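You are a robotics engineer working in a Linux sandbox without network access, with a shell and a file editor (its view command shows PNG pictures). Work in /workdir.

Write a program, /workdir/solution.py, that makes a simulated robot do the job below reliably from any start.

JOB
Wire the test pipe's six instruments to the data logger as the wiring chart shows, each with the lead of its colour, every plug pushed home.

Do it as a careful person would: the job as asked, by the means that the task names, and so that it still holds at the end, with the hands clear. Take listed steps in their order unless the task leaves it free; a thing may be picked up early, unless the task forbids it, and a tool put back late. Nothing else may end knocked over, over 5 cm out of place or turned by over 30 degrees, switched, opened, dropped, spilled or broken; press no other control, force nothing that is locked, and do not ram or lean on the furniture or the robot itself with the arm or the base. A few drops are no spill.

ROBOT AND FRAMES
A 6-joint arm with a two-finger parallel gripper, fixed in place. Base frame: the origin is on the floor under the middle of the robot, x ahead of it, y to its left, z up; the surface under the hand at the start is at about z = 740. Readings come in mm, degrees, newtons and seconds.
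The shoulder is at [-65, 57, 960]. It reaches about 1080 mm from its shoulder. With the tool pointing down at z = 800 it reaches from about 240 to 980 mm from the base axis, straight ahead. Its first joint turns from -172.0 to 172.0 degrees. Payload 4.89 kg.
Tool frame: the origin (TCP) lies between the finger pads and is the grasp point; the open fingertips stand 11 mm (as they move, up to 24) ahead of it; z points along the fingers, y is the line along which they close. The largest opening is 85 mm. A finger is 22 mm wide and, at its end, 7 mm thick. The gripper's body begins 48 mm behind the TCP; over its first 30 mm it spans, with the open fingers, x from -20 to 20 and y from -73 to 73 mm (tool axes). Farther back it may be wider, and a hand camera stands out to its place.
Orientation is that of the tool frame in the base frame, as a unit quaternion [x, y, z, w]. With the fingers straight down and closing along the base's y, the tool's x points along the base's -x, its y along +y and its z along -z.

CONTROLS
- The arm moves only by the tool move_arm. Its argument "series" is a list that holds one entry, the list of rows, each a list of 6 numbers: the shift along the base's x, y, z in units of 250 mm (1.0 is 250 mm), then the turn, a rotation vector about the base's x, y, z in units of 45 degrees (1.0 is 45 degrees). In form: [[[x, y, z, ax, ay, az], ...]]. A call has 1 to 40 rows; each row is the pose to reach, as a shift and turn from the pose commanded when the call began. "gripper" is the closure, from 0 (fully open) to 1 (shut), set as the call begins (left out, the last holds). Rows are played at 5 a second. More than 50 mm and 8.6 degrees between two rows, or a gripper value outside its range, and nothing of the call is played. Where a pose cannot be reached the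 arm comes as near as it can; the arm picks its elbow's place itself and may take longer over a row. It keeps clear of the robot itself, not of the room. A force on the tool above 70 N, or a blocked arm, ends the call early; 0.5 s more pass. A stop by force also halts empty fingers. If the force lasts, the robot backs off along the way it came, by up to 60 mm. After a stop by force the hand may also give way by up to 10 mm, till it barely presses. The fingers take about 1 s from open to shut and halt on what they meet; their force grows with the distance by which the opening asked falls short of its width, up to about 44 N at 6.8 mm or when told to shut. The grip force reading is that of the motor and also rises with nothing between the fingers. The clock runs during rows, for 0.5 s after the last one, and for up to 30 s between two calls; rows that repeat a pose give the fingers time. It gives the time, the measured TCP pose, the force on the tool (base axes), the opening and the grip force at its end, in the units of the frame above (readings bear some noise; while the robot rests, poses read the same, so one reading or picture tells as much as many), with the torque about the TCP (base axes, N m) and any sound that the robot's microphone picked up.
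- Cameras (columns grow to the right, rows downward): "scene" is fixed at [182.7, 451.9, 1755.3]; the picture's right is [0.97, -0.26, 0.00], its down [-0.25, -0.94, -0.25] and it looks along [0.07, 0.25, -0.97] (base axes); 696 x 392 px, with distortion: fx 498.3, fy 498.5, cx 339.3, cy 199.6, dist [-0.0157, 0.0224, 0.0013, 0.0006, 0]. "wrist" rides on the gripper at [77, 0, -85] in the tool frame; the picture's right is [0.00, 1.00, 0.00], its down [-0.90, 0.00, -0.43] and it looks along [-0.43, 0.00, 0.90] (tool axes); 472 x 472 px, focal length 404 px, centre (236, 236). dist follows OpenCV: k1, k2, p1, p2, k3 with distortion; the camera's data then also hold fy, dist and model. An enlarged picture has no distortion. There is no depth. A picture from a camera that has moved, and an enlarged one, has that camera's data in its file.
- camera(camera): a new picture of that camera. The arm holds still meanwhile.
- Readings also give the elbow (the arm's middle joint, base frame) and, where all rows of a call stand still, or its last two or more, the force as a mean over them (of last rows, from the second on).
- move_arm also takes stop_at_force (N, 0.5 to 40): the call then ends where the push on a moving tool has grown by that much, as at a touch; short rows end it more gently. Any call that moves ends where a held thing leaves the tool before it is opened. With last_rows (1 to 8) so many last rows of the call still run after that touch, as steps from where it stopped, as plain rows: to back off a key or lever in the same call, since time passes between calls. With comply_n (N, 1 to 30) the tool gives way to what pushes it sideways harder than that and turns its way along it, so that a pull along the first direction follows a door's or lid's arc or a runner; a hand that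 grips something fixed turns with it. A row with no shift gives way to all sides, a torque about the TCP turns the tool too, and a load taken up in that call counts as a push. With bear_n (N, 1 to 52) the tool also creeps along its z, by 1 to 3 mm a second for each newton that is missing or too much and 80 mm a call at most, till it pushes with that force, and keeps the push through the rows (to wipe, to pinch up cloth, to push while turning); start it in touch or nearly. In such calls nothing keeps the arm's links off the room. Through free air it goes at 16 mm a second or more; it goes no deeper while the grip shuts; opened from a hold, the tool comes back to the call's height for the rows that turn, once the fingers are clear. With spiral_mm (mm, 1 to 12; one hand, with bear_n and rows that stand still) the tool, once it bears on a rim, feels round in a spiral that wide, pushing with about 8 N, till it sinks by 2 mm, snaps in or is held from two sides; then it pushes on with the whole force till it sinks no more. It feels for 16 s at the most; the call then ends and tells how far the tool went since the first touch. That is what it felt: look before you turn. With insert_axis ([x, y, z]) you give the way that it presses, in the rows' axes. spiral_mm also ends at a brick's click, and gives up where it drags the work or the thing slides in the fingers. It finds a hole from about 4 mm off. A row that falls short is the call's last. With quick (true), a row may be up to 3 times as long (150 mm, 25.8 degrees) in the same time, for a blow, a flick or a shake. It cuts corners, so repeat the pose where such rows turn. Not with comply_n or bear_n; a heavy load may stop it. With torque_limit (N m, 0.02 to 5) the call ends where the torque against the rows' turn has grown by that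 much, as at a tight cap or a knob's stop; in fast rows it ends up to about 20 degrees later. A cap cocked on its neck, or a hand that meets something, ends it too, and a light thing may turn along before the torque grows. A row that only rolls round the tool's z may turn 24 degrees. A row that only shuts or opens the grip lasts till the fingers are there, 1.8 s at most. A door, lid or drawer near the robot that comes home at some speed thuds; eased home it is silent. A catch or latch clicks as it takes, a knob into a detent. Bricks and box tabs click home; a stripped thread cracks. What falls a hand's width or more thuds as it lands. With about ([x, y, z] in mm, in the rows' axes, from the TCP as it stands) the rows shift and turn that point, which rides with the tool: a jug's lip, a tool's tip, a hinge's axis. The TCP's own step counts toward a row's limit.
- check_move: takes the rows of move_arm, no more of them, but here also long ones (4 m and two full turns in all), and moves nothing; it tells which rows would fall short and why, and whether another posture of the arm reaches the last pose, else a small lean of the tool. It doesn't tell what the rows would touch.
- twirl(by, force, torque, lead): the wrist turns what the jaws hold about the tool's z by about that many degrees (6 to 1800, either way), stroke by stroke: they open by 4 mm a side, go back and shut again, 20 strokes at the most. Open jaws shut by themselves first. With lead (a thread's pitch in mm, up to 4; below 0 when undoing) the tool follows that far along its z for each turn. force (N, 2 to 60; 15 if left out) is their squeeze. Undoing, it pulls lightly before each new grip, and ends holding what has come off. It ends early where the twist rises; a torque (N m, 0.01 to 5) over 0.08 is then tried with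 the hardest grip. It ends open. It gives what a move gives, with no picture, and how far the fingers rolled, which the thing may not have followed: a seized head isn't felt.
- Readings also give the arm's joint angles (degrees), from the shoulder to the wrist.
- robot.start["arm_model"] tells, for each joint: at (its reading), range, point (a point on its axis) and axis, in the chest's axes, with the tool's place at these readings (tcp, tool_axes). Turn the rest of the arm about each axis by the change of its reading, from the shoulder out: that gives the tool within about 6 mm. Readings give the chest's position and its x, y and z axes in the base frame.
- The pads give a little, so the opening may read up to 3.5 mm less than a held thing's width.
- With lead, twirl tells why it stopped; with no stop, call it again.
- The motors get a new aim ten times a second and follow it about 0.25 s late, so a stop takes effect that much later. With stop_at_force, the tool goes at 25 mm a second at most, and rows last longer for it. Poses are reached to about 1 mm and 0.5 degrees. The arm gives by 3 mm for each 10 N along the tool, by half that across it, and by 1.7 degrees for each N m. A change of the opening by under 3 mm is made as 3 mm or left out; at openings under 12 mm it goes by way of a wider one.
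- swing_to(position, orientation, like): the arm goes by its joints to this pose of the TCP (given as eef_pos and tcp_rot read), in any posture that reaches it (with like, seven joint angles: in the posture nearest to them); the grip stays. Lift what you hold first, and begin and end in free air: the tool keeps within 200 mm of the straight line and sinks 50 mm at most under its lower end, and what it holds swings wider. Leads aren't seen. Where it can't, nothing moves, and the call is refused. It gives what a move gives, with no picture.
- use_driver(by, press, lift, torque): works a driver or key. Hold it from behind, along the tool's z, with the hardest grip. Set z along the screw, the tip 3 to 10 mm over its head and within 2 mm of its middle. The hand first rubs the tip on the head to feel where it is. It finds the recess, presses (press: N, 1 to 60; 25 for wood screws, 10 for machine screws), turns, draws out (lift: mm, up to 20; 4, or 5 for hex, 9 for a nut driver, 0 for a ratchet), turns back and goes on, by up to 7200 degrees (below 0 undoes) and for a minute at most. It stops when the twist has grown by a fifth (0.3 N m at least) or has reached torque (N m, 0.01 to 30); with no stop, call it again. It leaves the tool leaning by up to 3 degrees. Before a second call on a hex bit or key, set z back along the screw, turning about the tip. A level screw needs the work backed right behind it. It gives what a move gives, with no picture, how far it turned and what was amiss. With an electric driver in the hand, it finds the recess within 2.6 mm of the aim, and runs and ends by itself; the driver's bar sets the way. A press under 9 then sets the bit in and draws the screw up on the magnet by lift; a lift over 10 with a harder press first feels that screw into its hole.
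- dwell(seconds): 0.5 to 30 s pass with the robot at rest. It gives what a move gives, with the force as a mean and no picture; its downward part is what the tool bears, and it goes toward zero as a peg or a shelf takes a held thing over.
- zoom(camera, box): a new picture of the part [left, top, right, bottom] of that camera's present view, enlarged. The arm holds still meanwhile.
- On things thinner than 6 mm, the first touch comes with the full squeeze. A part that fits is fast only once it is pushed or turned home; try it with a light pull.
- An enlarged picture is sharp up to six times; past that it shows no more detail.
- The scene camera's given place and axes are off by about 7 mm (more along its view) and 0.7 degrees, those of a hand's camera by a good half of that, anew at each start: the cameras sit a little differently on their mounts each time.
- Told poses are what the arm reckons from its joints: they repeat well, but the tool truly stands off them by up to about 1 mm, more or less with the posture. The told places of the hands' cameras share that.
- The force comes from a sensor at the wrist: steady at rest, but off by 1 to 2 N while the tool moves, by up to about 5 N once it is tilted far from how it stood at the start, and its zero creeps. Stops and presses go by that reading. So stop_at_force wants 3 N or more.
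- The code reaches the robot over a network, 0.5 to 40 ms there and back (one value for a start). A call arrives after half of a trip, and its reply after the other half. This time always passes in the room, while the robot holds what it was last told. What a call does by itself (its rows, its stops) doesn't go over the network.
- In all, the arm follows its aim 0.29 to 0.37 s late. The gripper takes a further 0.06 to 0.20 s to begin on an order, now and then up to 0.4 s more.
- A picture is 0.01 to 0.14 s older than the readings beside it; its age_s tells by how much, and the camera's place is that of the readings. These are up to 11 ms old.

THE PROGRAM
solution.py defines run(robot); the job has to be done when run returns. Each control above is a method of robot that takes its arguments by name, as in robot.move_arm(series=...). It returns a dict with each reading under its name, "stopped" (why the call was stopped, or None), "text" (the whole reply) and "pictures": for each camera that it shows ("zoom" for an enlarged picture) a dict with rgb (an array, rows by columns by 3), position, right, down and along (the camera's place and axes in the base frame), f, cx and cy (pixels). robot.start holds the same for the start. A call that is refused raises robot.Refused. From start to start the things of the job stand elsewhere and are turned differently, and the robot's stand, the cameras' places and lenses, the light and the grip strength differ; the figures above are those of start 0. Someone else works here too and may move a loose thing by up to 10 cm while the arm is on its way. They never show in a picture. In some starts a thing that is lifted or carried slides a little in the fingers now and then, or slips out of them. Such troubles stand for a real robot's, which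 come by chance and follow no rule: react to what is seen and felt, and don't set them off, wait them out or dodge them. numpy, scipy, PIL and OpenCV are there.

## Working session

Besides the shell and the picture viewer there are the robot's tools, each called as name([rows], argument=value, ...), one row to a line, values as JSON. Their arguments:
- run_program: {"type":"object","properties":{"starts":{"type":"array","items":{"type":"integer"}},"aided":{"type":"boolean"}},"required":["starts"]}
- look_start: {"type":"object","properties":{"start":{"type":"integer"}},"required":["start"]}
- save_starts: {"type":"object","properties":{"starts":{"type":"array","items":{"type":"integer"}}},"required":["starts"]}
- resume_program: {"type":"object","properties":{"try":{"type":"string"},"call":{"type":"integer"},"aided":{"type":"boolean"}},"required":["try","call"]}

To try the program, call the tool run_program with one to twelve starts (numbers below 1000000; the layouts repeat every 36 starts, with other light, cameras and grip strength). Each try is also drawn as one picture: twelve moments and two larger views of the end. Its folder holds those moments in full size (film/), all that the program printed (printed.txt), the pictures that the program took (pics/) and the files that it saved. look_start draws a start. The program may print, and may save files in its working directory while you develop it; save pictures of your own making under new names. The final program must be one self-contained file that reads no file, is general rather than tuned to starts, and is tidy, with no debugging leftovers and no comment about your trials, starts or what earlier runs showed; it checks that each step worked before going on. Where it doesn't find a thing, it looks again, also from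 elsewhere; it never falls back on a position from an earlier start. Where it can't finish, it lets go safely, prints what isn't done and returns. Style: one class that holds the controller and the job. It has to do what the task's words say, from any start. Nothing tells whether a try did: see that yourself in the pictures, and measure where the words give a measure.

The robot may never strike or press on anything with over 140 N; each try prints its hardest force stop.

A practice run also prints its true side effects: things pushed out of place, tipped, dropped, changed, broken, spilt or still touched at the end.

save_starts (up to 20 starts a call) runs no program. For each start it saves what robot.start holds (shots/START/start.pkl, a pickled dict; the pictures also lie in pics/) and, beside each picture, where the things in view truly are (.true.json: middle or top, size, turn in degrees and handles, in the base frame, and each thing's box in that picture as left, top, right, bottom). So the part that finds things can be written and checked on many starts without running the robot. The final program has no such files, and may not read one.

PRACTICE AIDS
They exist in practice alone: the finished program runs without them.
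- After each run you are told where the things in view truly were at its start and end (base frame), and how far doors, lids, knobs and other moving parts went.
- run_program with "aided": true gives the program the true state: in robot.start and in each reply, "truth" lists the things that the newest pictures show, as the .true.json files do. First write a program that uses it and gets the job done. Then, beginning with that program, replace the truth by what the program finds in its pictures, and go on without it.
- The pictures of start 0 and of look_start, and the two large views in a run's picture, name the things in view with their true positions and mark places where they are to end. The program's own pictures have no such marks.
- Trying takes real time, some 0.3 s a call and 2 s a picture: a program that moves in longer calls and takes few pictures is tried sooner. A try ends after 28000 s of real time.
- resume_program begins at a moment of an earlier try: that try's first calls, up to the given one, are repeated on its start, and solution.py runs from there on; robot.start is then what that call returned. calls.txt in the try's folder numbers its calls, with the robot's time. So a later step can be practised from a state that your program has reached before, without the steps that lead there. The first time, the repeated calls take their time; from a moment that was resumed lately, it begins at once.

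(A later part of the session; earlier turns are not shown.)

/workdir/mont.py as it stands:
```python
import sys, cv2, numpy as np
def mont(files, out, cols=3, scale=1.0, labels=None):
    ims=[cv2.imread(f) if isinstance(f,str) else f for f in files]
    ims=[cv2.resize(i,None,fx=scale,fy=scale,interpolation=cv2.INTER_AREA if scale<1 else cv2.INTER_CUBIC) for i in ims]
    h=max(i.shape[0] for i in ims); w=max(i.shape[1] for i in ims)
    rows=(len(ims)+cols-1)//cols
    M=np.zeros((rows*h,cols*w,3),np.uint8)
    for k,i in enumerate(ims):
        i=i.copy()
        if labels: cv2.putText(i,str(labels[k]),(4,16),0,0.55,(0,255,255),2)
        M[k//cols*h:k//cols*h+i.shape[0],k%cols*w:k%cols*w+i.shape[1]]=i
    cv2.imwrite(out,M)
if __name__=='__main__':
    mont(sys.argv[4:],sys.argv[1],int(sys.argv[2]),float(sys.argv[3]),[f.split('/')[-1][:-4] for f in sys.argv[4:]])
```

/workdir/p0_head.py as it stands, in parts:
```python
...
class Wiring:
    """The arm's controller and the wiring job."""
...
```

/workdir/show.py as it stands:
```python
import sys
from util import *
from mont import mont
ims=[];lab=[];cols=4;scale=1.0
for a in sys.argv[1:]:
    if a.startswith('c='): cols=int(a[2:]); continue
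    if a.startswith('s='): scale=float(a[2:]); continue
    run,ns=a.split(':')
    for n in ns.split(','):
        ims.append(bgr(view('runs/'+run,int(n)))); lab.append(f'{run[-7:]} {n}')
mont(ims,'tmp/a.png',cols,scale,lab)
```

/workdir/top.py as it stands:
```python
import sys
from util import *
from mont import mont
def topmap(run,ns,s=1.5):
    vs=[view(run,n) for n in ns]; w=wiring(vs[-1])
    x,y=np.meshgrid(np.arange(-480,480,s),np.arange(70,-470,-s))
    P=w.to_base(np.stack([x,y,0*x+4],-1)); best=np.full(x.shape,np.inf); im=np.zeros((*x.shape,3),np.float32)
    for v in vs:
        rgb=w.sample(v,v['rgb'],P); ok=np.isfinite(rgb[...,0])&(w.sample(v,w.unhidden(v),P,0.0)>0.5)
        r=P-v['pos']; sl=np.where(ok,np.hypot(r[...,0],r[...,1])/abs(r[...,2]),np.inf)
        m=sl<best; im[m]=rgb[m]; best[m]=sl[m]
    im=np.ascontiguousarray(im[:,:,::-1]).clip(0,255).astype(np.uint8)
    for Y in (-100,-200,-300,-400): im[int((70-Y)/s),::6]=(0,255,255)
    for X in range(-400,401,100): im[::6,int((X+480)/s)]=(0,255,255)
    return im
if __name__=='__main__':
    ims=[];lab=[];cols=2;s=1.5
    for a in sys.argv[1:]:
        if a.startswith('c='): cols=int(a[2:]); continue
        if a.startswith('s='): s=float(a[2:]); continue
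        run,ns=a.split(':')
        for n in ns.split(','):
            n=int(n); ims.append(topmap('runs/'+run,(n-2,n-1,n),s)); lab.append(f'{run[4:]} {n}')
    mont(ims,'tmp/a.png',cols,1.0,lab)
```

run_program(starts=[91,50,34,27,70,63,42,55,62,66,52,61])

```text
start 91: the program ran to its end; ended at 44 s after 36 calls; force stops 0; side effects: none; picture: runs/031_start91/film.png
truly, at the start (base frame, mm): red lead middle [54.0, 789.0, 743.0]; red plug middle [97.0, 892.0, 746.0], turned -40.0 degrees; red plug middle [147.0, 851.0, 746.0], turned -40.0 degrees; yellow lead middle [210.0, 661.0, 744.0]; yellow plug middle [307.0, 723.0, 746.0], turned -72.0 degrees; yellow plug middle [320.0, 659.0, 746.0], turned -73.0 degrees; blue lead middle [163.0, 679.0, 744.0]; blue plug middle [196.0, 787.0, 746.0], turned -34.0 degrees; blue plug middle [248.0, 752.0, 747.0], turned -36.0 degrees; green lead middle [560.0, 298.0, 743.0]; green plug middle [561.0, 411.0, 746.0], turned -17.0 degrees; green plug middle [623.0, 392.0, 746.0], turned -17.0 degrees; orange lead middle [392.0, 485.0, 744.0]; orange plug middle [382.0, 592.0, 746.0], turned -11.0 degrees; orange plug middle [445.0, 586.0, 747.0], turned -16.0 degrees; white lead middle [430.0, 489.0, 743.0]
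truly, at the end (base frame, mm): red lead middle [54.0, 789.0, 743.0]; red plug middle [97.0, 892.0, 746.0], turned -40.0 degrees; red plug middle [147.0, 851.0, 746.0], turned -40.0 degrees; yellow lead middle [210.0, 661.0, 744.0]; yellow plug middle [307.0, 723.0, 746.0], turned -72.0 degrees; yellow plug middle [320.0, 659.0, 746.0], turned -73.0 degrees; blue lead middle [163.0, 679.0, 744.0]; blue plug middle [196.0, 787.0, 746.0], turned -34.0 degrees; blue plug middle [248.0, 752.0, 747.0], turned -36.0 degrees; green lead middle [560.0, 298.0, 743.0]; green plug middle [561.0, 411.0, 746.0], turned -17.0 degrees; green plug middle [623.0, 392.0, 746.0], turned -17.0 degrees; orange lead middle [392.0, 485.0, 744.0]; orange plug middle [382.0, 592.0, 746.0], turned -11.0 degrees; orange plug middle [445.0, 586.0, 747.0], turned -16.0 degrees; white lead middle [430.0, 489.0, 743.0]
setback: the arm was held up (it fell short)
setback: the arm was held up (it fell short)
setback: the arm was held up (it fell short)
setback: the arm was held up (it fell short)
setback: the arm was held up (it fell short)
setback: the arm was held up (it fell short)
stopped: the data logger was not found
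not wired: inlet pressure, inlet temperature, reference meter, port 1, port 2, port 3, port 4, port 5, port 6, test meter, outlet pressure, outlet temperature

start 50: the program ran to its end; ended at 59 s after 42 calls; force stops 0; side effects: none; picture: runs/031_start50/film.png
truly, at the start (base frame, mm): red lead middle [25.0, 856.0, 743.0]; red plug middle [107.0, 931.0, 746.0], turned -64.0 degrees; red plug middle [134.0, 873.0, 746.0], turned -64.0 degrees; yellow lead middle [190.0, 656.0, 743.0]; yellow plug middle [275.0, 731.0, 746.0], turned -65.0 degrees; yellow plug middle [302.0, 673.0, 746.0], turned -65.0 degrees; blue lead middle [85.0, 697.0, 743.0]; blue plug middle [173.0, 767.0, 746.0], turned -68.0 degrees; blue plug middle [197.0, 708.0, 746.0], turned -68.0 degrees; green lead middle [494.0, 392.0, 743.0]; green plug middle [591.0, 450.0, 746.0], turned -76.0 degrees; green plug middle [607.0, 388.0, 746.0], turned -76.0 degrees; orange lead middle [305.0, 519.0, 743.0]; orange plug middle [380.0, 601.0, 746.0], turned -59.0 degrees; orange plug middle [413.0, 546.0, 746.0], turned -59.0 degrees; white lead middle [371.0, 419.0, 743.0]
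truly, at the end (base frame, mm): red lead middle [25.0, 856.0, 743.0]; red plug middle [107.0, 931.0, 746.0], turned -64.0 degrees; red plug middle [134.0, 873.0, 746.0], turned -64.0 degrees; yellow lead middle [190.0, 656.0, 743.0]; yellow plug middle [275.0, 731.0, 746.0], turned -65.0 degrees; yellow plug middle [302.0, 673.0, 746.0], turned -65.0 degrees; blue lead middle [85.0, 697.0, 743.0]; blue plug middle [173.0, 767.0, 746.0], turned -68.0 degrees; blue plug middle [197.0, 708.0, 746.0], turned -68.0 degrees; green lead middle [494.0, 392.0, 743.0]; green plug middle [591.0, 450.0, 746.0], turned -76.0 degrees; green plug middle [607.0, 388.0, 746.0], turned -76.0 degrees; orange lead middle [305.0, 519.0, 743.0]; orange plug middle [380.0, 601.0, 746.0], turned -59.0 degrees; orange plug middle [413.0, 546.0, 746.0], turned -59.0 degrees; white lead middle [371.0, 419.0, 743.0]
setback: the arm was held up (it fell short)
setback: the arm was held up (it fell short)
setback: the data logger is not in this view
setback: the data logger is not in this view
setback: the arm was held up (it fell short)
setback: the data logger is not in this view
setback: the arm was held up (it fell short)
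stopped: the data logger was not found
not wired: inlet pressure, inlet temperature, reference meter, port 1, port 2, port 3, port 4, port 5, port 6, test meter, outlet pressure, outlet temperature

start 34: the program ran to its end; ended at 1066 s after 684 calls; force stops 0; side effects: none; picture: runs/031_start34/film.png
truly, at the start (base frame, mm): red lead middle [567.0, 382.0, 743.0]; red plug middle [641.0, 467.0, 746.0], turned -58.0 degrees; red plug middle [672.0, 410.0, 746.0], turned -56.0 degrees; yellow lead middle [560.0, 107.0, 743.0]; yellow plug middle [637.0, 185.0, 746.0], turned -56.0 degrees; yellow plug middle [673.0, 132.0, 746.0], turned -56.0 degrees; blue lead middle [498.0, 300.0, 743.0]; blue plug middle [617.0, 287.0, 746.0], turned -110.0 degrees; blue plug middle [581.0, 243.0, 746.0], turned -101.0 degrees; green lead middle [575.0, -257.0, 743.0]; green plug middle [680.0, -216.0, 746.0], turned -85.0 degrees; green plug middle [686.0, -280.0, 746.0], turned -85.0 degrees; orange lead middle [523.0, 19.0, 743.0]; orange plug middle [618.0, 83.0, 746.0], turned -71.0 degrees; orange plug middle [630.0, 25.0, 746.0], turned -69.0 degrees; white lead middle [550.0, 12.0, 747.0]
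truly, at the end (base frame, mm): red lead middle [629.0, 313.0, 767.0]; red plug middle [731.0, 410.0, 789.0], turned -90.0 degrees; red plug middle [716.0, 210.0, 776.0], turned -90.0 degrees; yellow lead middle [628.0, 268.0, 762.0]; yellow plug middle [733.0, 350.0, 789.0], turned -90.0 degrees; yellow plug middle [718.0, 170.0, 776.0], turned -90.0 degrees; blue lead middle [630.0, 194.0, 764.0]; blue plug middle [733.0, 290.0, 789.0], turned -90.0 degrees; blue plug middle [718.0, 90.0, 776.0], turned -90.0 degrees; green lead middle [633.0, 31.0, 763.0]; green plug middle [718.0, 130.0, 776.0], turned -90.0 degrees; green plug middle [732.0, -70.0, 790.0], turned -90.0 degrees; orange lead middle [628.0, -45.0, 762.0]; orange plug middle [716.0, 50.0, 776.0], turned -90.0 degrees; orange plug middle [731.0, -130.0, 789.0], turned -90.0 degrees; white lead middle [642.0, -92.0, 778.0]
all six instruments are wired

start 27: the program ran to its end; ended at 1110 s after 690 calls; force stops 0; side effects: none; picture: runs/031_start27/film.png
truly, at the start (base frame, mm): red lead middle [425.0, 526.0, 743.0]; red plug middle [536.0, 518.0, 746.0], turned -111.0 degrees; red plug middle [513.0, 459.0, 746.0], turned -111.0 degrees; yellow lead middle [492.0, 224.0, 744.0]; yellow plug middle [604.0, 224.0, 746.0], turned -106.0 degrees; yellow plug middle [587.0, 162.0, 746.0], turned -107.0 degrees; blue lead middle [466.0, 293.0, 744.0]; blue plug middle [570.0, 342.0, 746.0], turned -78.0 degrees; blue plug middle [573.0, 282.0, 746.0], turned -79.0 degrees; green lead middle [570.0, -103.0, 744.0]; green plug middle [684.0, -98.0, 747.0], turned -105.0 degrees; green plug middle [667.0, -160.0, 746.0], turned -105.0 degrees; orange lead middle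 [581.0, 234.0, 744.0]; orange plug middle [687.0, 263.0, 746.0], turned -92.0 degrees; orange plug middle [687.0, 200.0, 746.0], turned -92.0 degrees; white lead middle [566.0, -58.0, 744.0]
truly, at the end (base frame, mm): red lead middle [631.0, 415.0, 763.0]; red plug middle [730.0, 510.0, 789.0], turned -90.0 degrees; red plug middle [716.0, 310.0, 776.0], turned -90.0 degrees; yellow lead middle [627.0, 363.0, 764.0]; yellow plug middle [733.0, 450.0, 789.0], turned -90.0 degrees; yellow plug middle [718.0, 270.0, 776.0], turned -90.0 degrees; blue lead middle [631.0, 295.0, 762.0]; blue plug middle [732.0, 390.0, 789.0], turned -90.0 degrees; blue plug middle [717.0, 191.0, 776.0], turned -91.0 degrees; green lead middle [630.0, 125.0, 764.0]; green plug middle [717.0, 230.0, 776.0], turned -88.0 degrees; green plug middle [733.0, 31.0, 789.0], turned -90.0 degrees; orange lead middle [628.0, 56.0, 762.0]; orange plug middle [716.0, 150.0, 776.0], turned -90.0 degrees; orange plug middle [731.0, -29.0, 789.0], turned -91.0 degrees; white lead middle [647.0, 12.0, 777.0]
setback: the orange plug sits badly in the fingers
all six instruments are wired

start 70: the program ran to its end; ended at 1017 s after 656 calls; force stops 0; side effects: none; picture: runs/031_start70/film.png
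truly, at the start (base frame, mm): red lead middle [567.0, 382.0, 743.0]; red plug middle [641.0, 467.0, 746.0], turned -58.0 degrees; red plug middle [672.0, 410.0, 746.0], turned -56.0 degrees; yellow lead middle [560.0, 107.0, 743.0]; yellow plug middle [637.0, 185.0, 746.0], turned -56.0 degrees; yellow plug middle [673.0, 132.0, 746.0], turned -56.0 degrees; blue lead middle [498.0, 300.0, 743.0]; blue plug middle [617.0, 287.0, 746.0], turned -110.0 degrees; blue plug middle [581.0, 243.0, 746.0], turned -101.0 degrees; green lead middle [575.0, -257.0, 743.0]; green plug middle [680.0, -216.0, 746.0], turned -85.0 degrees; green plug middle [686.0, -280.0, 746.0], turned -85.0 degrees; orange lead middle [523.0, 19.0, 743.0]; orange plug middle [618.0, 83.0, 746.0], turned -71.0 degrees; orange plug middle [630.0, 25.0, 746.0], turned -69.0 degrees; white lead middle [550.0, 12.0, 747.0]
truly, at the end (base frame, mm): red lead middle [629.0, 313.0, 767.0]; red plug middle [731.0, 410.0, 789.0], turned -90.0 degrees; red plug middle [716.0, 210.0, 776.0], turned -90.0 degrees; yellow lead middle [628.0, 269.0, 762.0]; yellow plug middle [733.0, 350.0, 789.0], turned -90.0 degrees; yellow plug middle [718.0, 170.0, 776.0], turned -90.0 degrees; blue lead middle [630.0, 194.0, 764.0]; blue plug middle [733.0, 290.0, 789.0], turned -90.0 degrees; blue plug middle [718.0, 90.0, 776.0], turned -90.0 degrees; green lead middle [632.0, 32.0, 763.0]; green plug middle [717.0, 130.0, 776.0], turned -90.0 degrees; green plug middle [733.0, -70.0, 789.0], turned -90.0 degrees; orange lead middle [628.0, -45.0, 762.0]; orange plug middle [716.0, 50.0, 776.0], turned -90.0 degrees; orange plug middle [731.0, -130.0, 789.0], turned -90.0 degrees; white lead middle [650.0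, -92.0, 776.0]
all six instruments are wired

start 63: the program ran to its end; ended at 1185 s after 771 calls; force stops 0; side effects: none; picture: runs/031_start63/film.png
truly, at the start (base frame, mm): red lead middle [425.0, 526.0, 743.0]; red plug middle [536.0, 518.0, 746.0], turned -111.0 degrees; red plug middle [513.0, 458.0, 746.0], turned -111.0 degrees; yellow lead middle [492.0, 223.0, 744.0]; yellow plug middle [605.0, 224.0, 746.0], turned -106.0 degrees; yellow plug middle [587.0, 162.0, 746.0], turned -107.0 degrees; blue lead middle [466.0, 293.0, 744.0]; blue plug middle [570.0, 341.0, 746.0], turned -78.0 degrees; blue plug middle [574.0, 282.0, 746.0], turned -79.0 degrees; green lead middle [570.0, -103.0, 744.0]; green plug middle [684.0, -98.0, 747.0], turned -105.0 degrees; green plug middle [667.0, -160.0, 746.0], turned -105.0 degrees; orange lead middle [581.0, 234.0, 744.0]; orange plug middle [687.0, 263.0, 746.0], turned -92.0 degrees; orange plug middle [687.0, 199.0, 746.0], turned -92.0 degrees; white lead middle [566.0, -58.0, 744.0]
truly, at the end (base frame, mm): red lead middle [631.0, 414.0, 763.0]; red plug middle [731.0, 510.0, 789.0], turned -90.0 degrees; red plug middle [716.0, 310.0, 776.0], turned -90.0 degrees; yellow lead middle [628.0, 361.0, 762.0]; yellow plug middle [733.0, 450.0, 789.0], turned -90.0 degrees; yellow plug middle [718.0, 270.0, 776.0], turned -90.0 degrees; blue lead middle [631.0, 294.0, 763.0]; blue plug middle [733.0, 390.0, 789.0], turned -90.0 degrees; blue plug middle [718.0, 190.0, 776.0], turned -90.0 degrees; green lead middle [630.0, 125.0, 766.0]; green plug middle [718.0, 230.0, 776.0], turned -90.0 degrees; green plug middle [733.0, 30.0, 789.0], turned -90.0 degrees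; orange lead middle [628.0, 55.0, 762.0]; orange plug middle [716.0, 150.0, 776.0], turned -90.0 degrees; orange plug middle [731.0, -30.0, 789.0], turned -91.0 degrees; white lead middle [630.0, 7.0, 765.0]
setback: the orange plug sits badly in the fingers
setback: the fingers met something on the way down
all six instruments are wired

start 42: the program ran to its end; ended at 1501 s after 961 calls; force stops 0; side effects: none; picture: runs/031_start42/film.png
truly, at the start (base frame, mm): red lead middle [531.0, 629.0, 743.0]; red plug middle [641.0, 647.0, 746.0], turned -97.0 degrees; red plug middle [633.0, 584.0, 746.0], turned -97.0 degrees; yellow lead middle [497.0, 315.0, 745.0]; yellow plug middle [595.0, 386.0, 746.0], turned -69.0 degrees; yellow plug middle [595.0, 327.0, 746.0], turned -57.0 degrees; blue lead middle [538.0, 469.0, 743.0]; blue plug middle [644.0, 509.0, 746.0], turned -86.0 degrees; blue plug middle [648.0, 445.0, 746.0], turned -86.0 degrees; green lead middle [601.0, 1.0, 743.0]; green plug middle [711.0, -21.0, 746.0], turned -118.0 degrees; green plug middle [682.0, -78.0, 746.0], turned -118.0 degrees; orange lead middle [568.0, 249.0, 744.0]; orange plug middle [677.0, 269.0, 746.0], turned -94.0 degrees; orange plug middle [671.0, 206.0, 746.0], turned -97.0 degrees; white lead middle [480.0, 112.0, 743.0]
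truly, at the end (base frame, mm): red lead middle [631.0, 515.0, 763.0]; red plug middle [731.0, 610.0, 789.0], turned -90.0 degrees; red plug middle [716.0, 410.0, 776.0], turned -90.0 degrees; yellow lead middle [628.0, 457.0, 762.0]; yellow plug middle [733.0, 550.0, 789.0], turned -90.0 degrees; yellow plug middle [718.0, 370.0, 775.0], turned -90.0 degrees; blue lead middle [631.0, 395.0, 763.0]; blue plug middle [732.0, 490.0, 789.0], turned -90.0 degrees; blue plug middle [718.0, 290.0, 776.0], turned -90.0 degrees; green lead middle [632.0, 233.0, 760.0]; green plug middle [717.0, 330.0, 776.0], turned -90.0 degrees; green plug middle [733.0, 130.0, 789.0], turned -90.0 degrees; orange lead middle [635.0, 154.0, 765.0]; orange plug middle [716.0, 250.0, 776.0], turned -90.0 degrees; orange plug middle [730.0, 70.0, 789.0], turned -89.0 degrees; white lead middle [633.0, 116.0, 762.0]
setback: the green plug does not go into test meter
setback: the orange plug sits badly in the fingers
all six instruments are wired

start 55: the program ran to its end; ended at 1030 s after 640 calls; force stops 0; side effects: none; picture: runs/031_start55/film.png
truly, at the start (base frame, mm): red lead middle [54.0, 789.0, 743.0]; red plug middle [97.0, 892.0, 746.0], turned -40.0 degrees; red plug middle [147.0, 851.0, 746.0], turned -40.0 degrees; yellow lead middle [210.0, 661.0, 744.0]; yellow plug middle [307.0, 723.0, 746.0], turned -72.0 degrees; yellow plug middle [320.0, 659.0, 746.0], turned -73.0 degrees; blue lead middle [163.0, 679.0, 744.0]; blue plug middle [196.0, 787.0, 746.0], turned -34.0 degrees; blue plug middle [248.0, 752.0, 747.0], turned -36.0 degrees; green lead middle [560.0, 298.0, 743.0]; green plug middle [561.0, 411.0, 746.0], turned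 -17.0 degrees; green plug middle [623.0, 392.0, 746.0], turned -17.0 degrees; orange lead middle [392.0, 485.0, 744.0]; orange plug middle [382.0, 592.0, 746.0], turned -11.0 degrees; orange plug middle [445.0, 586.0, 747.0], turned -16.0 degrees; white lead middle [430.0, 489.0, 743.0]
truly, at the end (base frame, mm): red lead middle [188.0, 774.0, 763.0]; red plug middle [191.0, 913.0, 789.0], turned -45.0 degrees; red plug middle [322.0, 761.0, 776.0], turned -46.0 degrees; yellow lead middle [222.0, 736.0, 763.0]; yellow plug middle [236.0, 872.0, 789.0], turned -44.0 degrees; yellow plug middle [352.0, 734.0, 776.0], turned -45.0 degrees; blue lead middle [273.0, 688.0, 766.0]; blue plug middle [277.0, 829.0, 789.0], turned -45.0 degrees; blue plug middle [408.0, 677.0, 776.0], turned -45.0 degrees; green lead middle [392.0, 571.0, 761.0]; green plug middle [380.0, 705.0, 776.0], turned -45.0 degrees; green plug middle [532.0, 575.0, 789.0], turned -45.0 degrees; orange lead middle [440.0, 518.0, 763.0]; orange plug middle [435.0, 647.0, 776.0], turned -45.0 degrees; orange plug middle [573.0, 531.0, 789.0], turned -45.0 degrees; white lead middle [477.0, 486.0, 763.0]
all six instruments are wired

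start 62: the program ran to its end; ended at 1065 s after 675 calls; force stops 0; side effects: none; picture: runs/031_start62/film.png
truly, at the start (base frame, mm): red lead middle [53.0, 688.0, 743.0]; red plug middle [127.0, 772.0, 746.0], turned -58.0 degrees; red plug middle [161.0, 717.0, 746.0], turned -58.0 degrees; yellow lead middle [217.0, 575.0, 744.0]; yellow plug middle [315.0, 634.0, 747.0], turned -74.0 degrees; yellow plug middle [330.0, 572.0, 746.0], turned -76.0 degrees; blue lead middle [203.0, 617.0, 744.0]; blue plug middle [226.0, 719.0, 746.0], turned -36.0 degrees; blue plug middle [291.0, 699.0, 746.0], turned -33.0 degrees; green lead middle [486.0, 336.0, 743.0]; green plug middle [570.0, 412.0, 746.0], turned -59.0 degrees; green plug middle [597.0, 355.0, 746.0], turned -66.0 degrees; orange lead middle [372.0, 460.0, 743.0]; orange plug middle [406.0, 565.0, 746.0], turned -35.0 degrees; orange plug middle [459.0, 529.0, 746.0], turned -35.0 degrees; white lead middle [381.0, 360.0, 743.0]
truly, at the end (base frame, mm): red lead middle [224.0, 739.0, 763.0]; red plug middle [227.0, 877.0, 789.0], turned -45.0 degrees; red plug middle [358.0, 725.0, 776.0], turned -45.0 degrees; yellow lead middle [257.0, 701.0, 764.0]; yellow plug middle [271.0, 836.0, 789.0], turned -45.0 degrees; yellow plug middle [387.0, 699.0, 776.0], turned -45.0 degrees; blue lead middle [309.0, 654.0, 764.0]; blue plug middle [313.0, 794.0, 789.0], turned -45.0 degrees; blue plug middle [444.0, 642.0, 776.0], turned -45.0 degrees; green lead middle [427.0, 535.0, 763.0]; green plug middle [415.0, 670.0, 776.0], turned -45.0 degrees; green plug middle [567.0, 539.0, 789.0], turned -45.0 degrees; orange lead middle [476.0, 483.0, 762.0]; orange plug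 middle [471.0, 612.0, 776.0], turned -45.0 degrees; orange plug middle [609.0, 496.0, 789.0], turned -45.0 degrees; white lead middle [513.0, 450.0, 762.0]
setback: the white plug does not go into port 6
all six instruments are wired

start 66: the program ran to its end; ended at 1037 s after 651 calls; force stops 0; side effects: none; picture: runs/031_start66/film.png
truly, at the start (base frame, mm): red lead middle [111.0, 741.0, 744.0]; red plug middle [121.0, 847.0, 746.0], turned -20.0 degrees; red plug middle [180.0, 832.0, 746.0], turned -26.0 degrees; yellow lead middle [278.0, 646.0, 743.0]; yellow plug middle [360.0, 724.0, 746.0], turned -63.0 degrees; yellow plug middle [389.0, 666.0, 746.0], turned -63.0 degrees; blue lead middle [172.0, 695.0, 743.0]; blue plug middle [249.0, 777.0, 746.0], turned -59.0 degrees; blue plug middle [281.0, 721.0, 746.0], turned -60.0 degrees; green lead middle [614.0, 332.0, 743.0]; green plug middle [622.0, 444.0, 746.0], turned -21.0 degrees; green plug middle [682.0, 422.0, 746.0], turned -21.0 degrees; orange lead middle [367.0, 477.0, 744.0]; orange plug middle [408.0, 581.0, 746.0], turned -35.0 degrees; orange plug middle [454.0, 543.0, 747.0], turned -36.0 degrees; white lead middle [395.0, 451.0, 744.0]
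truly, at the end (base frame, mm): red lead middle [259.0, 772.0, 767.0]; red plug middle [262.0, 913.0, 789.0], turned -45.0 degrees; red plug middle [393.0, 761.0, 776.0], turned -45.0 degrees; yellow lead middle [293.0, 737.0, 762.0]; yellow plug middle [306.0, 872.0, 789.0], turned -45.0 degrees; yellow plug middle [423.0, 734.0, 776.0], turned -45.0 degrees; blue lead middle [344.0, 689.0, 765.0]; blue plug middle [348.0, 829.0, 789.0], turned -45.0 degrees; blue plug middle [479.0, 677.0, 776.0], turned -45.0 degrees; green lead middle [463.0, 571.0, 761.0]; green plug middle [451.0, 705.0, 776.0], turned -45.0 degrees; green plug middle [603.0, 575.0, 789.0], turned -45.0 degrees; orange lead middle [511.0, 519.0, 763.0]; orange plug middle [506.0, 648.0, 776.0], turned -45.0 degrees; orange plug middle [644.0, 531.0, 789.0], turned -45.0 degrees; white lead middle [549.0, 484.0, 765.0]
setback: the orange cord can't be taken near its middle
setback: the orange cord can't be taken near its middle
all six instruments are wired

start 52: the program ran to its end; ended at 1673 s after 1170 calls; force stops 0; side effects: none; picture: runs/031_start52/film.png
truly, at the start (base frame, mm): red lead middle [140.0, 740.0, 743.0]; red plug middle [120.0, 849.0, 746.0], turned -6.0 degrees; red plug middle [184.0, 842.0, 746.0], turned -6.0 degrees; yellow lead middle [286.0, 541.0, 744.0]; yellow plug middle [299.0, 657.0, 746.0], turned -19.0 degrees; yellow plug middle [353.0, 627.0, 746.0], turned -19.0 degrees; blue lead middle [230.0, 660.0, 743.0]; blue plug middle [253.0, 770.0, 746.0], turned -29.0 degrees; blue plug middle [310.0, 740.0, 746.0], turned -29.0 degrees; green lead middle [509.0, 317.0, 743.0]; green plug middle [602.0, 381.0, 746.0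], turned -72.0 degrees; green plug middle [622.0, 320.0, 746.0], turned -72.0 degrees; orange lead middle [323.0, 511.0, 764.0]; orange plug middle [409.0, 562.0, 750.0], turned -149.0 degrees; orange plug middle [435.0, 503.0, 746.0], turned 105.0 degrees; white lead middle [418.0, 385.0, 743.0]
truly, at the end (base frame, mm): red lead middle [224.0, 739.0, 763.0]; red plug middle [227.0, 877.0, 789.0], turned -45.0 degrees; red plug middle [358.0, 725.0, 776.0], turned -45.0 degrees; yellow lead middle [326.0, 693.0, 787.0]; yellow plug middle [271.0, 836.0, 789.0], turned -44.0 degrees; yellow plug middle [388.0, 698.0, 776.0], turned -43.0 degrees; blue lead middle [309.0, 655.0, 762.0]; blue plug middle [313.0, 794.0, 789.0], turned -45.0 degrees; blue plug middle [443.0, 642.0, 776.0], turned -45.0 degrees; green lead middle [427.0, 536.0, 763.0]; green plug middle [415.0, 670.0, 776.0], turned -45.0 degrees; green plug middle [568.0, 539.0, 789.0], turned -45.0 degrees; orange lead middle [473.0, 560.0, 783.0]; orange plug middle [495.0, 593.0, 752.0], turned -120.0 degrees; orange plug middle [608.0, 496.0, 789.0], turned -48.0 degrees; white lead middle [512.0, 451.0, 762.0]
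setback: the fingers met something on the way down
setback: the orange cord can't be taken near its middle
setback: the orange cord can't be taken near its middle
setback: the orange cord can't be taken anywhere
setback: the orange cord can't be taken anywhere
setback: the orange cord can't be taken anywhere
setback: the orange cord can't be taken anywhere
setback: the orange cord can't be taken anywhere
setback: the orange cord can't be taken anywhere
setback: the orange cord can't be taken anywhere
setback: the orange cord can't be taken anywhere
setback: the orange cord can't be taken anywhere
setback: the orange cord can't be taken anywhere
setback: the orange cord can't be taken anywhere
setback: the orange cord can't be taken anywhere
setback: the orange cord can't be taken anywhere
setback: the orange cord can't be taken anywhere
setback: the orange cord can't be taken anywhere
setback: the orange cord can't be taken anywhere
setback: the orange cord can't be taken anywhere
setback: the orange cord can't be taken anywhere
setback: the orange cord can't be taken anywhere
setback: the orange cord can't be taken anywhere
setback: the orange cord can't be taken anywhere
setback: the orange cord can't be taken anywhere
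setback: the orange cord can't be taken anywhere
setback: the orange cord can't be taken anywhere
setback: the orange cord can't be taken anywhere
setback: the orange cord can't be taken anywhere
setback: the orange cord can't be taken anywhere
setback: the orange cord can't be taken anywhere
setback: the orange cord can't be taken anywhere
setback: the orange cord can't be taken anywhere
setback: the orange cord can't be taken anywhere
setback: the orange cord can't be taken anywhere
setback: the orange cord can't be taken anywhere
setback: the orange cord can't be taken anywhere
setback: the orange cord can't be taken anywhere
setback: the orange cord can't be taken anywhere
setback: the orange cord can't be taken anywhere
setback: the orange cord can't be taken anywhere
setback: the orange cord can't be taken anywhere
setback: the orange cord can't be taken anywhere
not wired: port 5

start 61: the program ran to its end; ended at 1205 s after 774 calls; force stops 0; side effects: none; picture: runs/031_start61/film.png
truly, at the start (base frame, mm): red lead middle [596.0, 555.0, 743.0]; red plug middle [698.0, 598.0, 746.0], turned -84.0 degrees; red plug middle [705.0, 534.0, 746.0], turned -84.0 degrees; yellow lead middle [517.0, 299.0, 743.0]; yellow plug middle [624.0, 336.0, 746.0], turned -87.0 degrees; yellow plug middle [627.0, 272.0, 746.0], turned -87.0 degrees; blue lead middle [549.0, 408.0, 743.0]; blue plug middle [655.0, 445.0, 746.0], turned -88.0 degrees; blue plug middle [658.0, 381.0, 746.0], turned -88.0 degrees; green lead middle [605.0, -100.0, 743.0]; green plug middle [680.0, -16.0, 746.0], turned -58.0 degrees; green plug middle [714.0, -70.0, 746.0], turned -58.0 degrees; orange lead middle [500.0, 183.0, 743.0]; orange plug middle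 [603.0, 230.0, 746.0], turned -79.0 degrees; orange plug middle [605.0, 171.0, 746.0], turned -79.0 degrees; white lead middle [469.0, 65.0, 762.0]
truly, at the end (base frame, mm): red lead middle [631.0, 465.0, 763.0]; red plug middle [730.0, 560.0, 789.0], turned -90.0 degrees; red plug middle [716.0, 360.0, 776.0], turned -90.0 degrees; yellow lead middle [627.0, 414.0, 764.0]; yellow plug middle [733.0, 500.0, 789.0], turned -90.0 degrees; yellow plug middle [718.0, 320.0, 776.0], turned -90.0 degrees; blue lead middle [631.0, 347.0, 764.0]; blue plug middle [732.0, 440.0, 789.0], turned -90.0 degrees; blue plug middle [717.0, 240.0, 776.0], turned -90.0 degrees; green lead middle [630.0, 177.0, 762.0]; green plug middle [717.0, 280.0, 776.0], turned -90.0 degrees; green plug middle [732.0, 81.0, 788.0], turned -90.0 degrees; orange lead middle [628.0, 106.0, 762.0]; orange plug middle [716.0, 200.0, 776.0], turned -90.0 degrees; orange plug middle [731.0, 20.0, 789.0], turned -90.0 degrees; white lead middle [630.0, 56.0, 766.0]
setback: the white cord is not where it was seen
setback: the fingers did not shut on what they were meant to
setback: the green plug does not go into test meter
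all six instruments are wired
```

```bash
cd /workdir; cut -c1-220 runs/031_start91/log.txt | head -5; cut -c1-220 runs/031_start50/log.txt | head -12; python - <<'E'
import pickle,numpy as np,solution as S
class R: pass
for k in (91,50,55):
    r=R(); r.start=pickle.load(open(f'shots/{k}/start.pkl','rb')); w=S.Wiring(r)
    print(k,w.arm_base.round(1),r.start['chest position'],r.start['chest axes'],r.start['elbow'],r.start['arm_model']['range'])
E
grep -v "] push\|] held\|places\|] seat \|] jut\|row 17\|options" runs/031_start52/log.txt | cut -c1-150 | head -90
```

```text
[2 v0]   resync [ 1.000e-01  1.000e-01 -1.179e+02] ["out of reach, approached as far as the arm can: row 3 (row 3: the arm would meet the robot's body; short by 18.0 mm and 6.0 degrees)"]
[9 v0]   resync [ 10.7 -21.5 -32.4] ["out of reach, approached as far as the arm can: row 14 (row 14: the arm would meet the robot's body; short by 7.0 mm and 4.0 degrees)"]
[18 v0]   resync [ 16.1 -70.9 -84. ] ["out of reach, approached as far as the arm can: row 8 (row 8: the arm would meet the robot's body; short by 3.0 mm and 3.0 degrees)"]
[24 v0]   resync [ 17.9 -22.2 -68.5] ["out of reach, approached as far as the arm can: row 7 (row 7: the arm would meet the robot's body; short by 7.0 mm and 3.0 degrees)"]
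[30 v0]   resync [ 23.5 -90.7 -86. ] ["out of reach, approached as far as the arm can: row 5 (row 5: the arm would meet the robot's body; short by 4.0 mm and 4.0 degrees)"]
[4 v1] bench [406. 680.] 0.96 [425. 702.  44.]
[6 v1]   resync [-3.285e+02 -5.220e+01 -3.000e-01] ["out of reach, approached as far as the arm can: row 1 (row 1: the arm would meet the robot's body; short by 24.0 mm and 2.0 degrees)"]
[14 v2] bench [418. 668.] 0.96 [428. 702.  44.]
[15 v2]   resync [-312.8  -49.6    0. ] ["out of reach, approached as far as the arm can: row 1 (row 1: the arm would meet the robot's body; short by 6.0 mm and 1.0 degrees)"]
[25 v3] bench [-187.  778.] 0.53 [-133. 1028.   61.]
[29 v4] bench [-499.  626.] 0.44 [-396.  436.  124.]
[32 v4]   resync [-17.5  43.8  -0.2] ["out of reach, approached as far as the arm can: row 11 (row 11: the arm would meet the robot's body; short by 9.0 mm and 9.0 degrees)"]
[46 v5] bench [-716.  356.] 0.55 [-531.    1.  163.]
[50 v5]   resync [-47.1  84.7   0.2] ["out of reach, approached as far as the arm can: row 14 (row 14: the arm would meet the robot's body; short by 11.0 mm and 9.0 degrees)"]
[59 v5] END ['inlet pressure', 'inlet temperature', 'reference meter', 'port 1', 'port 2', 'port 3', 'port 4', 'port 5', 'port 6', 'test meter', 'outlet pressure', 'outlet temperature']
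91 [5.990e+01 1.000e-01 9.602e+02] [-0.1, 0.1, 960.2] [[1.0, 0.0, 0.0], [0.0, 1.0, 0.0], [0.0, 0.0, 1.0]] [59.0, -47.2, 1382.0] [[-170.0, 170.0], [-95.0, 112.0], [0.0, 0.0], [2.0, 164.0], [-66.0, 273.0], [-170.0, 170.0], [-175.0, 175.0]]
50 [5.980e+01 1.000e-01 9.601e+02] [-0.2, 0.1, 960.1] [[1.0, 0.0, 0.0], [0.0, 1.0, 0.0], [0.0, 0.0, 1.0]] [54.0, -11.0, 1385.0] [[-170.0, 170.0], [-95.0, 112.0], [0.0, 0.0], [2.0, 164.0], [-66.0, 273.0], [-170.0, 170.0], [-175.0, 175.0]]
55 [ 60.1   0.  960.1] [0.1, -0.0, 960.1] [[1.0, 0.0, 0.0], [0.0, 1.0, 0.0], [0.0, 0.0, 1.0]] [16.1, -0.0, 1383.1] [[-170.0, 170.0], [-95.0, 112.0], [0.0, 0.0], [2.0, 164.0], [-66.0, 273.0], [-170.0, 170.0], [-175.0, 175.0]]
[4 v1] bench [436. 650.] 1.02 [433. 660.  45.]
[7 v2] bench [436. 650.] 1.0 [433. 657.  46.]
[11 v3] gauge 4 0.04 [437.1 665.5 739.6] [ 0.    1.5  -0.75 -0.07 -0.03 -0.06]
[14 v4] gauge 3 0.07 [437.7 665.3 739.4] [ 0.02  2.26 -0.51  0.08 -0.11 -0.17]
[17 v5] gauge 4 0.08 [438.4 664.4 739.2] [-1.19  1.72 -0.64  0.03 -0.08 -0.23]
[20 v6] gauge 4 0.11 [438.9 664.1 739.8] [-0.94  2.7  -0.8   0.1  -0.25 -0.21]
[23 v7] gauge 4 0.14 [438.7 664.  739.5] [-1.33  2.32 -1.01  0.08 -0.16 -0.18]
[27 v8] gauge 3 0.2 [438.6 664.1 739.1] [-0.99  2.39 -0.61  0.17 -0.21 -0.11]
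[30 v9] chart 12.83
[30 v9] chart 0.36
[40 v12] draw white 0.0 [ 183. -284.    2.] 86 188
[54 v13] grasp [ 183.3 -282.1   25.4] 0.4 [ 0.1 -0.7  1.3] [ 0.3 -0.5  0.8] 3.2 33.5
[61 v13] drawn [ 188. -411.   41.] [-0.2 -0.5  0. ] 3.2
[77 v16] draw green 0.0 [ 265. -261.    2.] 59 303
[91 v17] grasp [ 265.8 -259.2   25.1] 0.41 [ 0.1 -0.2  1. ] [ 0.2 -0.4  0.9] 3.2 33.3
[99 v17] drawn [ 303. -411.   41.] [ 0.2 -0.7  0.2] 3.2
[113 v20] draw red 0.0 [-217. -215.    2.] -58 -271
[126 v21] grasp [-219.5 -213.    25.5] 0.4 [ 0.3 -0.9  1.2] [ 0.3 -0.7  1. ] 3.2 34.2
[137 v21] drawn [-271. -411.   41.] [ 0.8 -0.7  0.1] 3.2
[152 v24] draw blue 0.0 [-122. -220.    2.] -78 -157
[166 v25] grasp [-122.6 -216.3   25. ] 0.4 [ 0.  -1.1  5.2] [-0.4 -1.9  5.8] 3.2 34.0
[176 v25] drawn [-157. -411.   41.] [ 0.6 -0.2  0.1] 2.9
[192 v28] draw orange 0.42 [  -2. -238.    2.] -39 70
[205 v29] grasp [  -2.4 -237.1   25.2] 0.4 [0.3 0.1 1.4] [0.4 0.1 1. ] 2.9 34.0
[214 v29] drawn [  70. -411.   41.] [ 0.2 -0.1  0.5] 2.9
[237 v34] inspect red [-239.2 -233.9    5.1] [91.6  0.9  0.3] 1.0 1.0
[244 v34] grasp [-239.  -238.6   26.8] 0.02 [ 0.2 -0.5  0.6] [ 0.3 -0.6  0.8] 13.0 34.0
[265 v35] enter (0, 0) 3.6 [-0.6  0.1] [-0.2 -6.3  1.4]
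[269 v35] SEATED red port 1 False
[298 v41] inspect red [-309.3 -228.1    6.8] [166.2   1.    0.4] 1.0 1.0
[305 v41] grasp [-305.8 -229.1   26.8] 0.02 [ 0.8 -0.8  1.1] [ 0.9 -0.6  0.7] 13.0 34.1
[324 v42] enter (0, 0) 3.1 [-0.5  0.4] [ 1.9 -8.1  4.2]
[329 v42] SEATED red inlet pressure False
[355 v48] inspect blue [-103.3 -240.4    5.4] [84.   0.2 -0.3] 1.0 1.0
[362 v48] grasp [-103.5 -244.9   26.9] 0.02 [ 0.5 -0.6  1. ] [ 0.4 -0.6  1.1] 14.8 33.8
[383 v49] enter (0, 0) 4.5 [-0.6 -0.8] [-0.6 -5.7  0.1]
[388 v49] SEATED blue port 4 False
[416 v55] inspect blue [-195.1 -205.4    6.5] [-178.3   -0.2    1. ] 1.0 1.0
[422 v55] grasp [-191.1 -205.4   27.1] 0.02 [ 0.6 -0.5  1.2] [ 0.5 -0.6  1.4] 14.8 33.4
[440 v56] enter (0, 0) 5.9 [-0.4  0. ] [ 0.6 -4.   1.2]
[444 v56] SEATED blue reference meter False
[469 v62] inspect white [ 144.6 -239.3    6.4] [94.5 -0.2 -0.6] 0.96 0.97
[476 v62] grasp [ 145.6 -242.7   27.2] 0.02 [ 0.8 -0.3  1.1] [ 0.6 -0.4  1.2] 13.0 34.0
[495 v63] enter (0, 0) 4.8 [-0.4  0.3] [-0.7 -7.3  3.3]
[499 v63] SEATED white port 6 False
[526 v69] inspect white [ 239.7 -211.5    7. ] [ 3.7 -0.3  0.3] 1.0 1.0
[533 v69] grasp [ 233.1 -211.8   26.9] 0.04 [ 0.8 -0.2  0.7] [ 0.7 -0.3  0.7] 13.3 34.0
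[551 v70] enter (0, 0) 4.5 [-0.7  0.1] [-0.8 -6.   2.4]
[555 v70] SEATED white outlet temperature False
[581 v76] inspect green [ 259.9 -239.1    6.3] [89.4  1.6 -0.8] 0.87 0.87
[588 v76] grasp [ 259.8 -242.7   27. ] 0.02 [ 0.8 -0.5  1. ] [ 0.6 -0.4  0.8] 14.8 34.1
[613 v77] enter (0, 0) 4.5 [-0.1  0.4] [ 0.  -5.4  1.5]
[618 v77] SEATED green port 3 False
[645 v83] inspect green [ 210.8 -202.4    7.8] [-6.4  0.3 -1.8] 0.94 0.93
[652 v83] grasp [ 207.9 -202.    26.6] 0.02 [0.1 0.  0.6] [ 0.1 -0.1  0.6] 14.8 33.4
[670 v84] enter (0, 0) 4.1 [-0.7  0.1] [-1.1 -6.1  2. ]
[675 v84] SEATED green test meter False
[698 v90] inspect orange [ 109.6 -291.9    8.5] [72.1 -0.4 -2.1] 0.87 0.79
[698 v90] blocked inf
[698 v90] free orange inf [20.  -0.  22.5] 0.0
[698 v90] tug orange 8.99 7 [  99. -332.    6.] -12 60 [ 36. -32.   0.]
[707 v91] TROUBLE the fingers met something on the way down
[726 v96] inspect yellow [   5.8 -302.4    7.1] [110.9   1.4  -0.5] 1.0 1.0
[733 v96] grasp [   7.2 -305.9   26.9] 0.02 [ 0.5 -0.3  1. ] [ 0.6 -0.4  1.1] 13.0 33.2
[759 v97] enter (0, 0) 5.7 [-0.6  0.5] [-0.4 -3.8  1.5]
[762 v97] SEATED yellow inlet temperature False
[791 v103] inspect yellow [  23.  -217.1    6. ] [-14.3   0.1  -0.5] 1.0 1.0
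[791 v103] blocked inf
[791 v103] free yellow inf [20.   0.  22.5] 0.0
[791 v103] tug yellow 2.06 28 [-141. -182.    2.] 67 20 [-72.   4.   0.]
[806 v104] grasp [-141.4 -181.3   25.1] 1.2 [-0.1 -1.1  6.3] [ 0.5 -0.8  6.2] 2.9 33.7
[810 v104] tugged [ 0.7 -0.8  0.9] 2.9
[837 v110] inspect yellow [ -59.4 -177.     5.5] [-0.   1.3  0.1] 0.97 0.97
[843 v110] grasp [ -64.  -176.5   30.5] 0.6 [ 0.4 -0.6  0.8] [ 0.2 -0.6  0.8] 13.0 34.0
[860 v111] enter (0, 0) 4.8 [-0.7  0.4] [-1.8 -4.2  1. ]
[865 v111] SEATED yellow port 2 False
[885 v115] TROUBLE the orange cord can't be taken near its middle
[895 v118] TROUBLE the orange cord can't be taken near its middle
[913 v123] inspect orange [   5.8 -263.     7. ] [-29.8   1.9  -0.6] 1.0 1.0
[920 v123] grasp [   2.1 -260.6   26.2] 0.02 [ 0.3 -0.2  0.9] [ 0. -0.  1.] 13.0 33.8
[944 v124] enter (0, 0) 3.2 [-0.5 -0. ] [-1.8 -9.7  2.3]
[948 v124] SEATED orange outlet pressure False
[971 v130] inspect orange [ 90.2 -10.4  12.5] [13.2 18.9 -7.2] 0.74 0.24
[971 v130] blocked inf
[971 v130] free orange inf [12.6 -2.7 21.5] 0.09
[971 v130] TROUBLE the orange cord can't be taken anywhere
[992 v135] inspect orange [ 90.  -10.3  11.9] [13.4 18.5 -7.3] 0.74 0.43
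[992 v135] blocked inf
[992 v135] free orange inf [12.5 -2.8 22.1] 0.08
[992 v135] TROUBLE the orange cord can't be taken anywhere
```

```bash
cd /workdir && python top.py 031_start52:12,32,88,114,121,128 s=1.5 c=2; cp tmp/a.png tmp/b.png; python show.py 031_start52:29,90,123,130 c=4 s=0.68; python -c "
from PIL import Image
a=Image.open('tmp/b.png');b=Image.open('tmp/a.png');c=Image.new('RGB',(1284,a.height+b.height));c.paste(a,(0,0));c.paste(b,(0,a.height));c.save('tmp/a.png')"; cat run_probe.py
```

```text
def run(robot):
    import re
    w = Wiring(robot)
    def elev(pos, rot):
        wrist = pos - WRIST_BEHIND_TCP * rot[:, 2] - w.arm_base
        outward = np.sqrt(max(wrist[0] ** 2 + wrist[1] ** 2 - WRIST_ASIDE ** 2, 0.0))
        lean = np.arctan2(rot[:2, 2] @ wrist[:2] / np.linalg.norm(wrist[:2]), -rot[2, 2])
        a, b = outward - 100 * np.cos(lean), wrist[2] - 100 * np.sin(lean)
        d = np.hypot(a, b)
        return np.degrees(np.arctan2(b, a) + np.arccos((425**2 + d*d - 392**2) / (850 * d))), d
    print("start", elev(w.pos, w.rot), robot.start["joint angles"])
    first = True
    for bearing in (110, 90, 70, 45, 20, 0, -25):
        for height, pitch in ((470, 30), (470, 10), (368, -15), (300, 45), (310, 0), (140, 0), (30, 0)):
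            w.set_bench(w.arm_base[0], w.arm_base[1], 740, bearing)
            rot = w.attitude(0, pitch)
            poses = [w.to_base((0, d, height)) for d in range(680, 199, -15)]
            rows = [[*((p - w.pos) / 250).tolist(), *(Rotation.from_matrix(rot @ w.rot.T).as_rotvec(degrees=True) / 45).tolist()] for p in poses]
            try:
                r = robot.check_move(series=[rows])
            except robot.Refused as e:
                print("refused", e); continue
            if first: print(r["text"][:900]); print(list(r)); first = False
            m = re.findall(r"row (\d+): ([^;)]*)", r["text"])
            if m:
                k = int(m[0][0]) - 1
                print(bearing, height, pitch, "first bad", 680 - 15 * k, np.round(elev(poses[k], rot)), m[0][1][:50])
            else:
                print(bearing, height, pitch, r["text"][:150])
```

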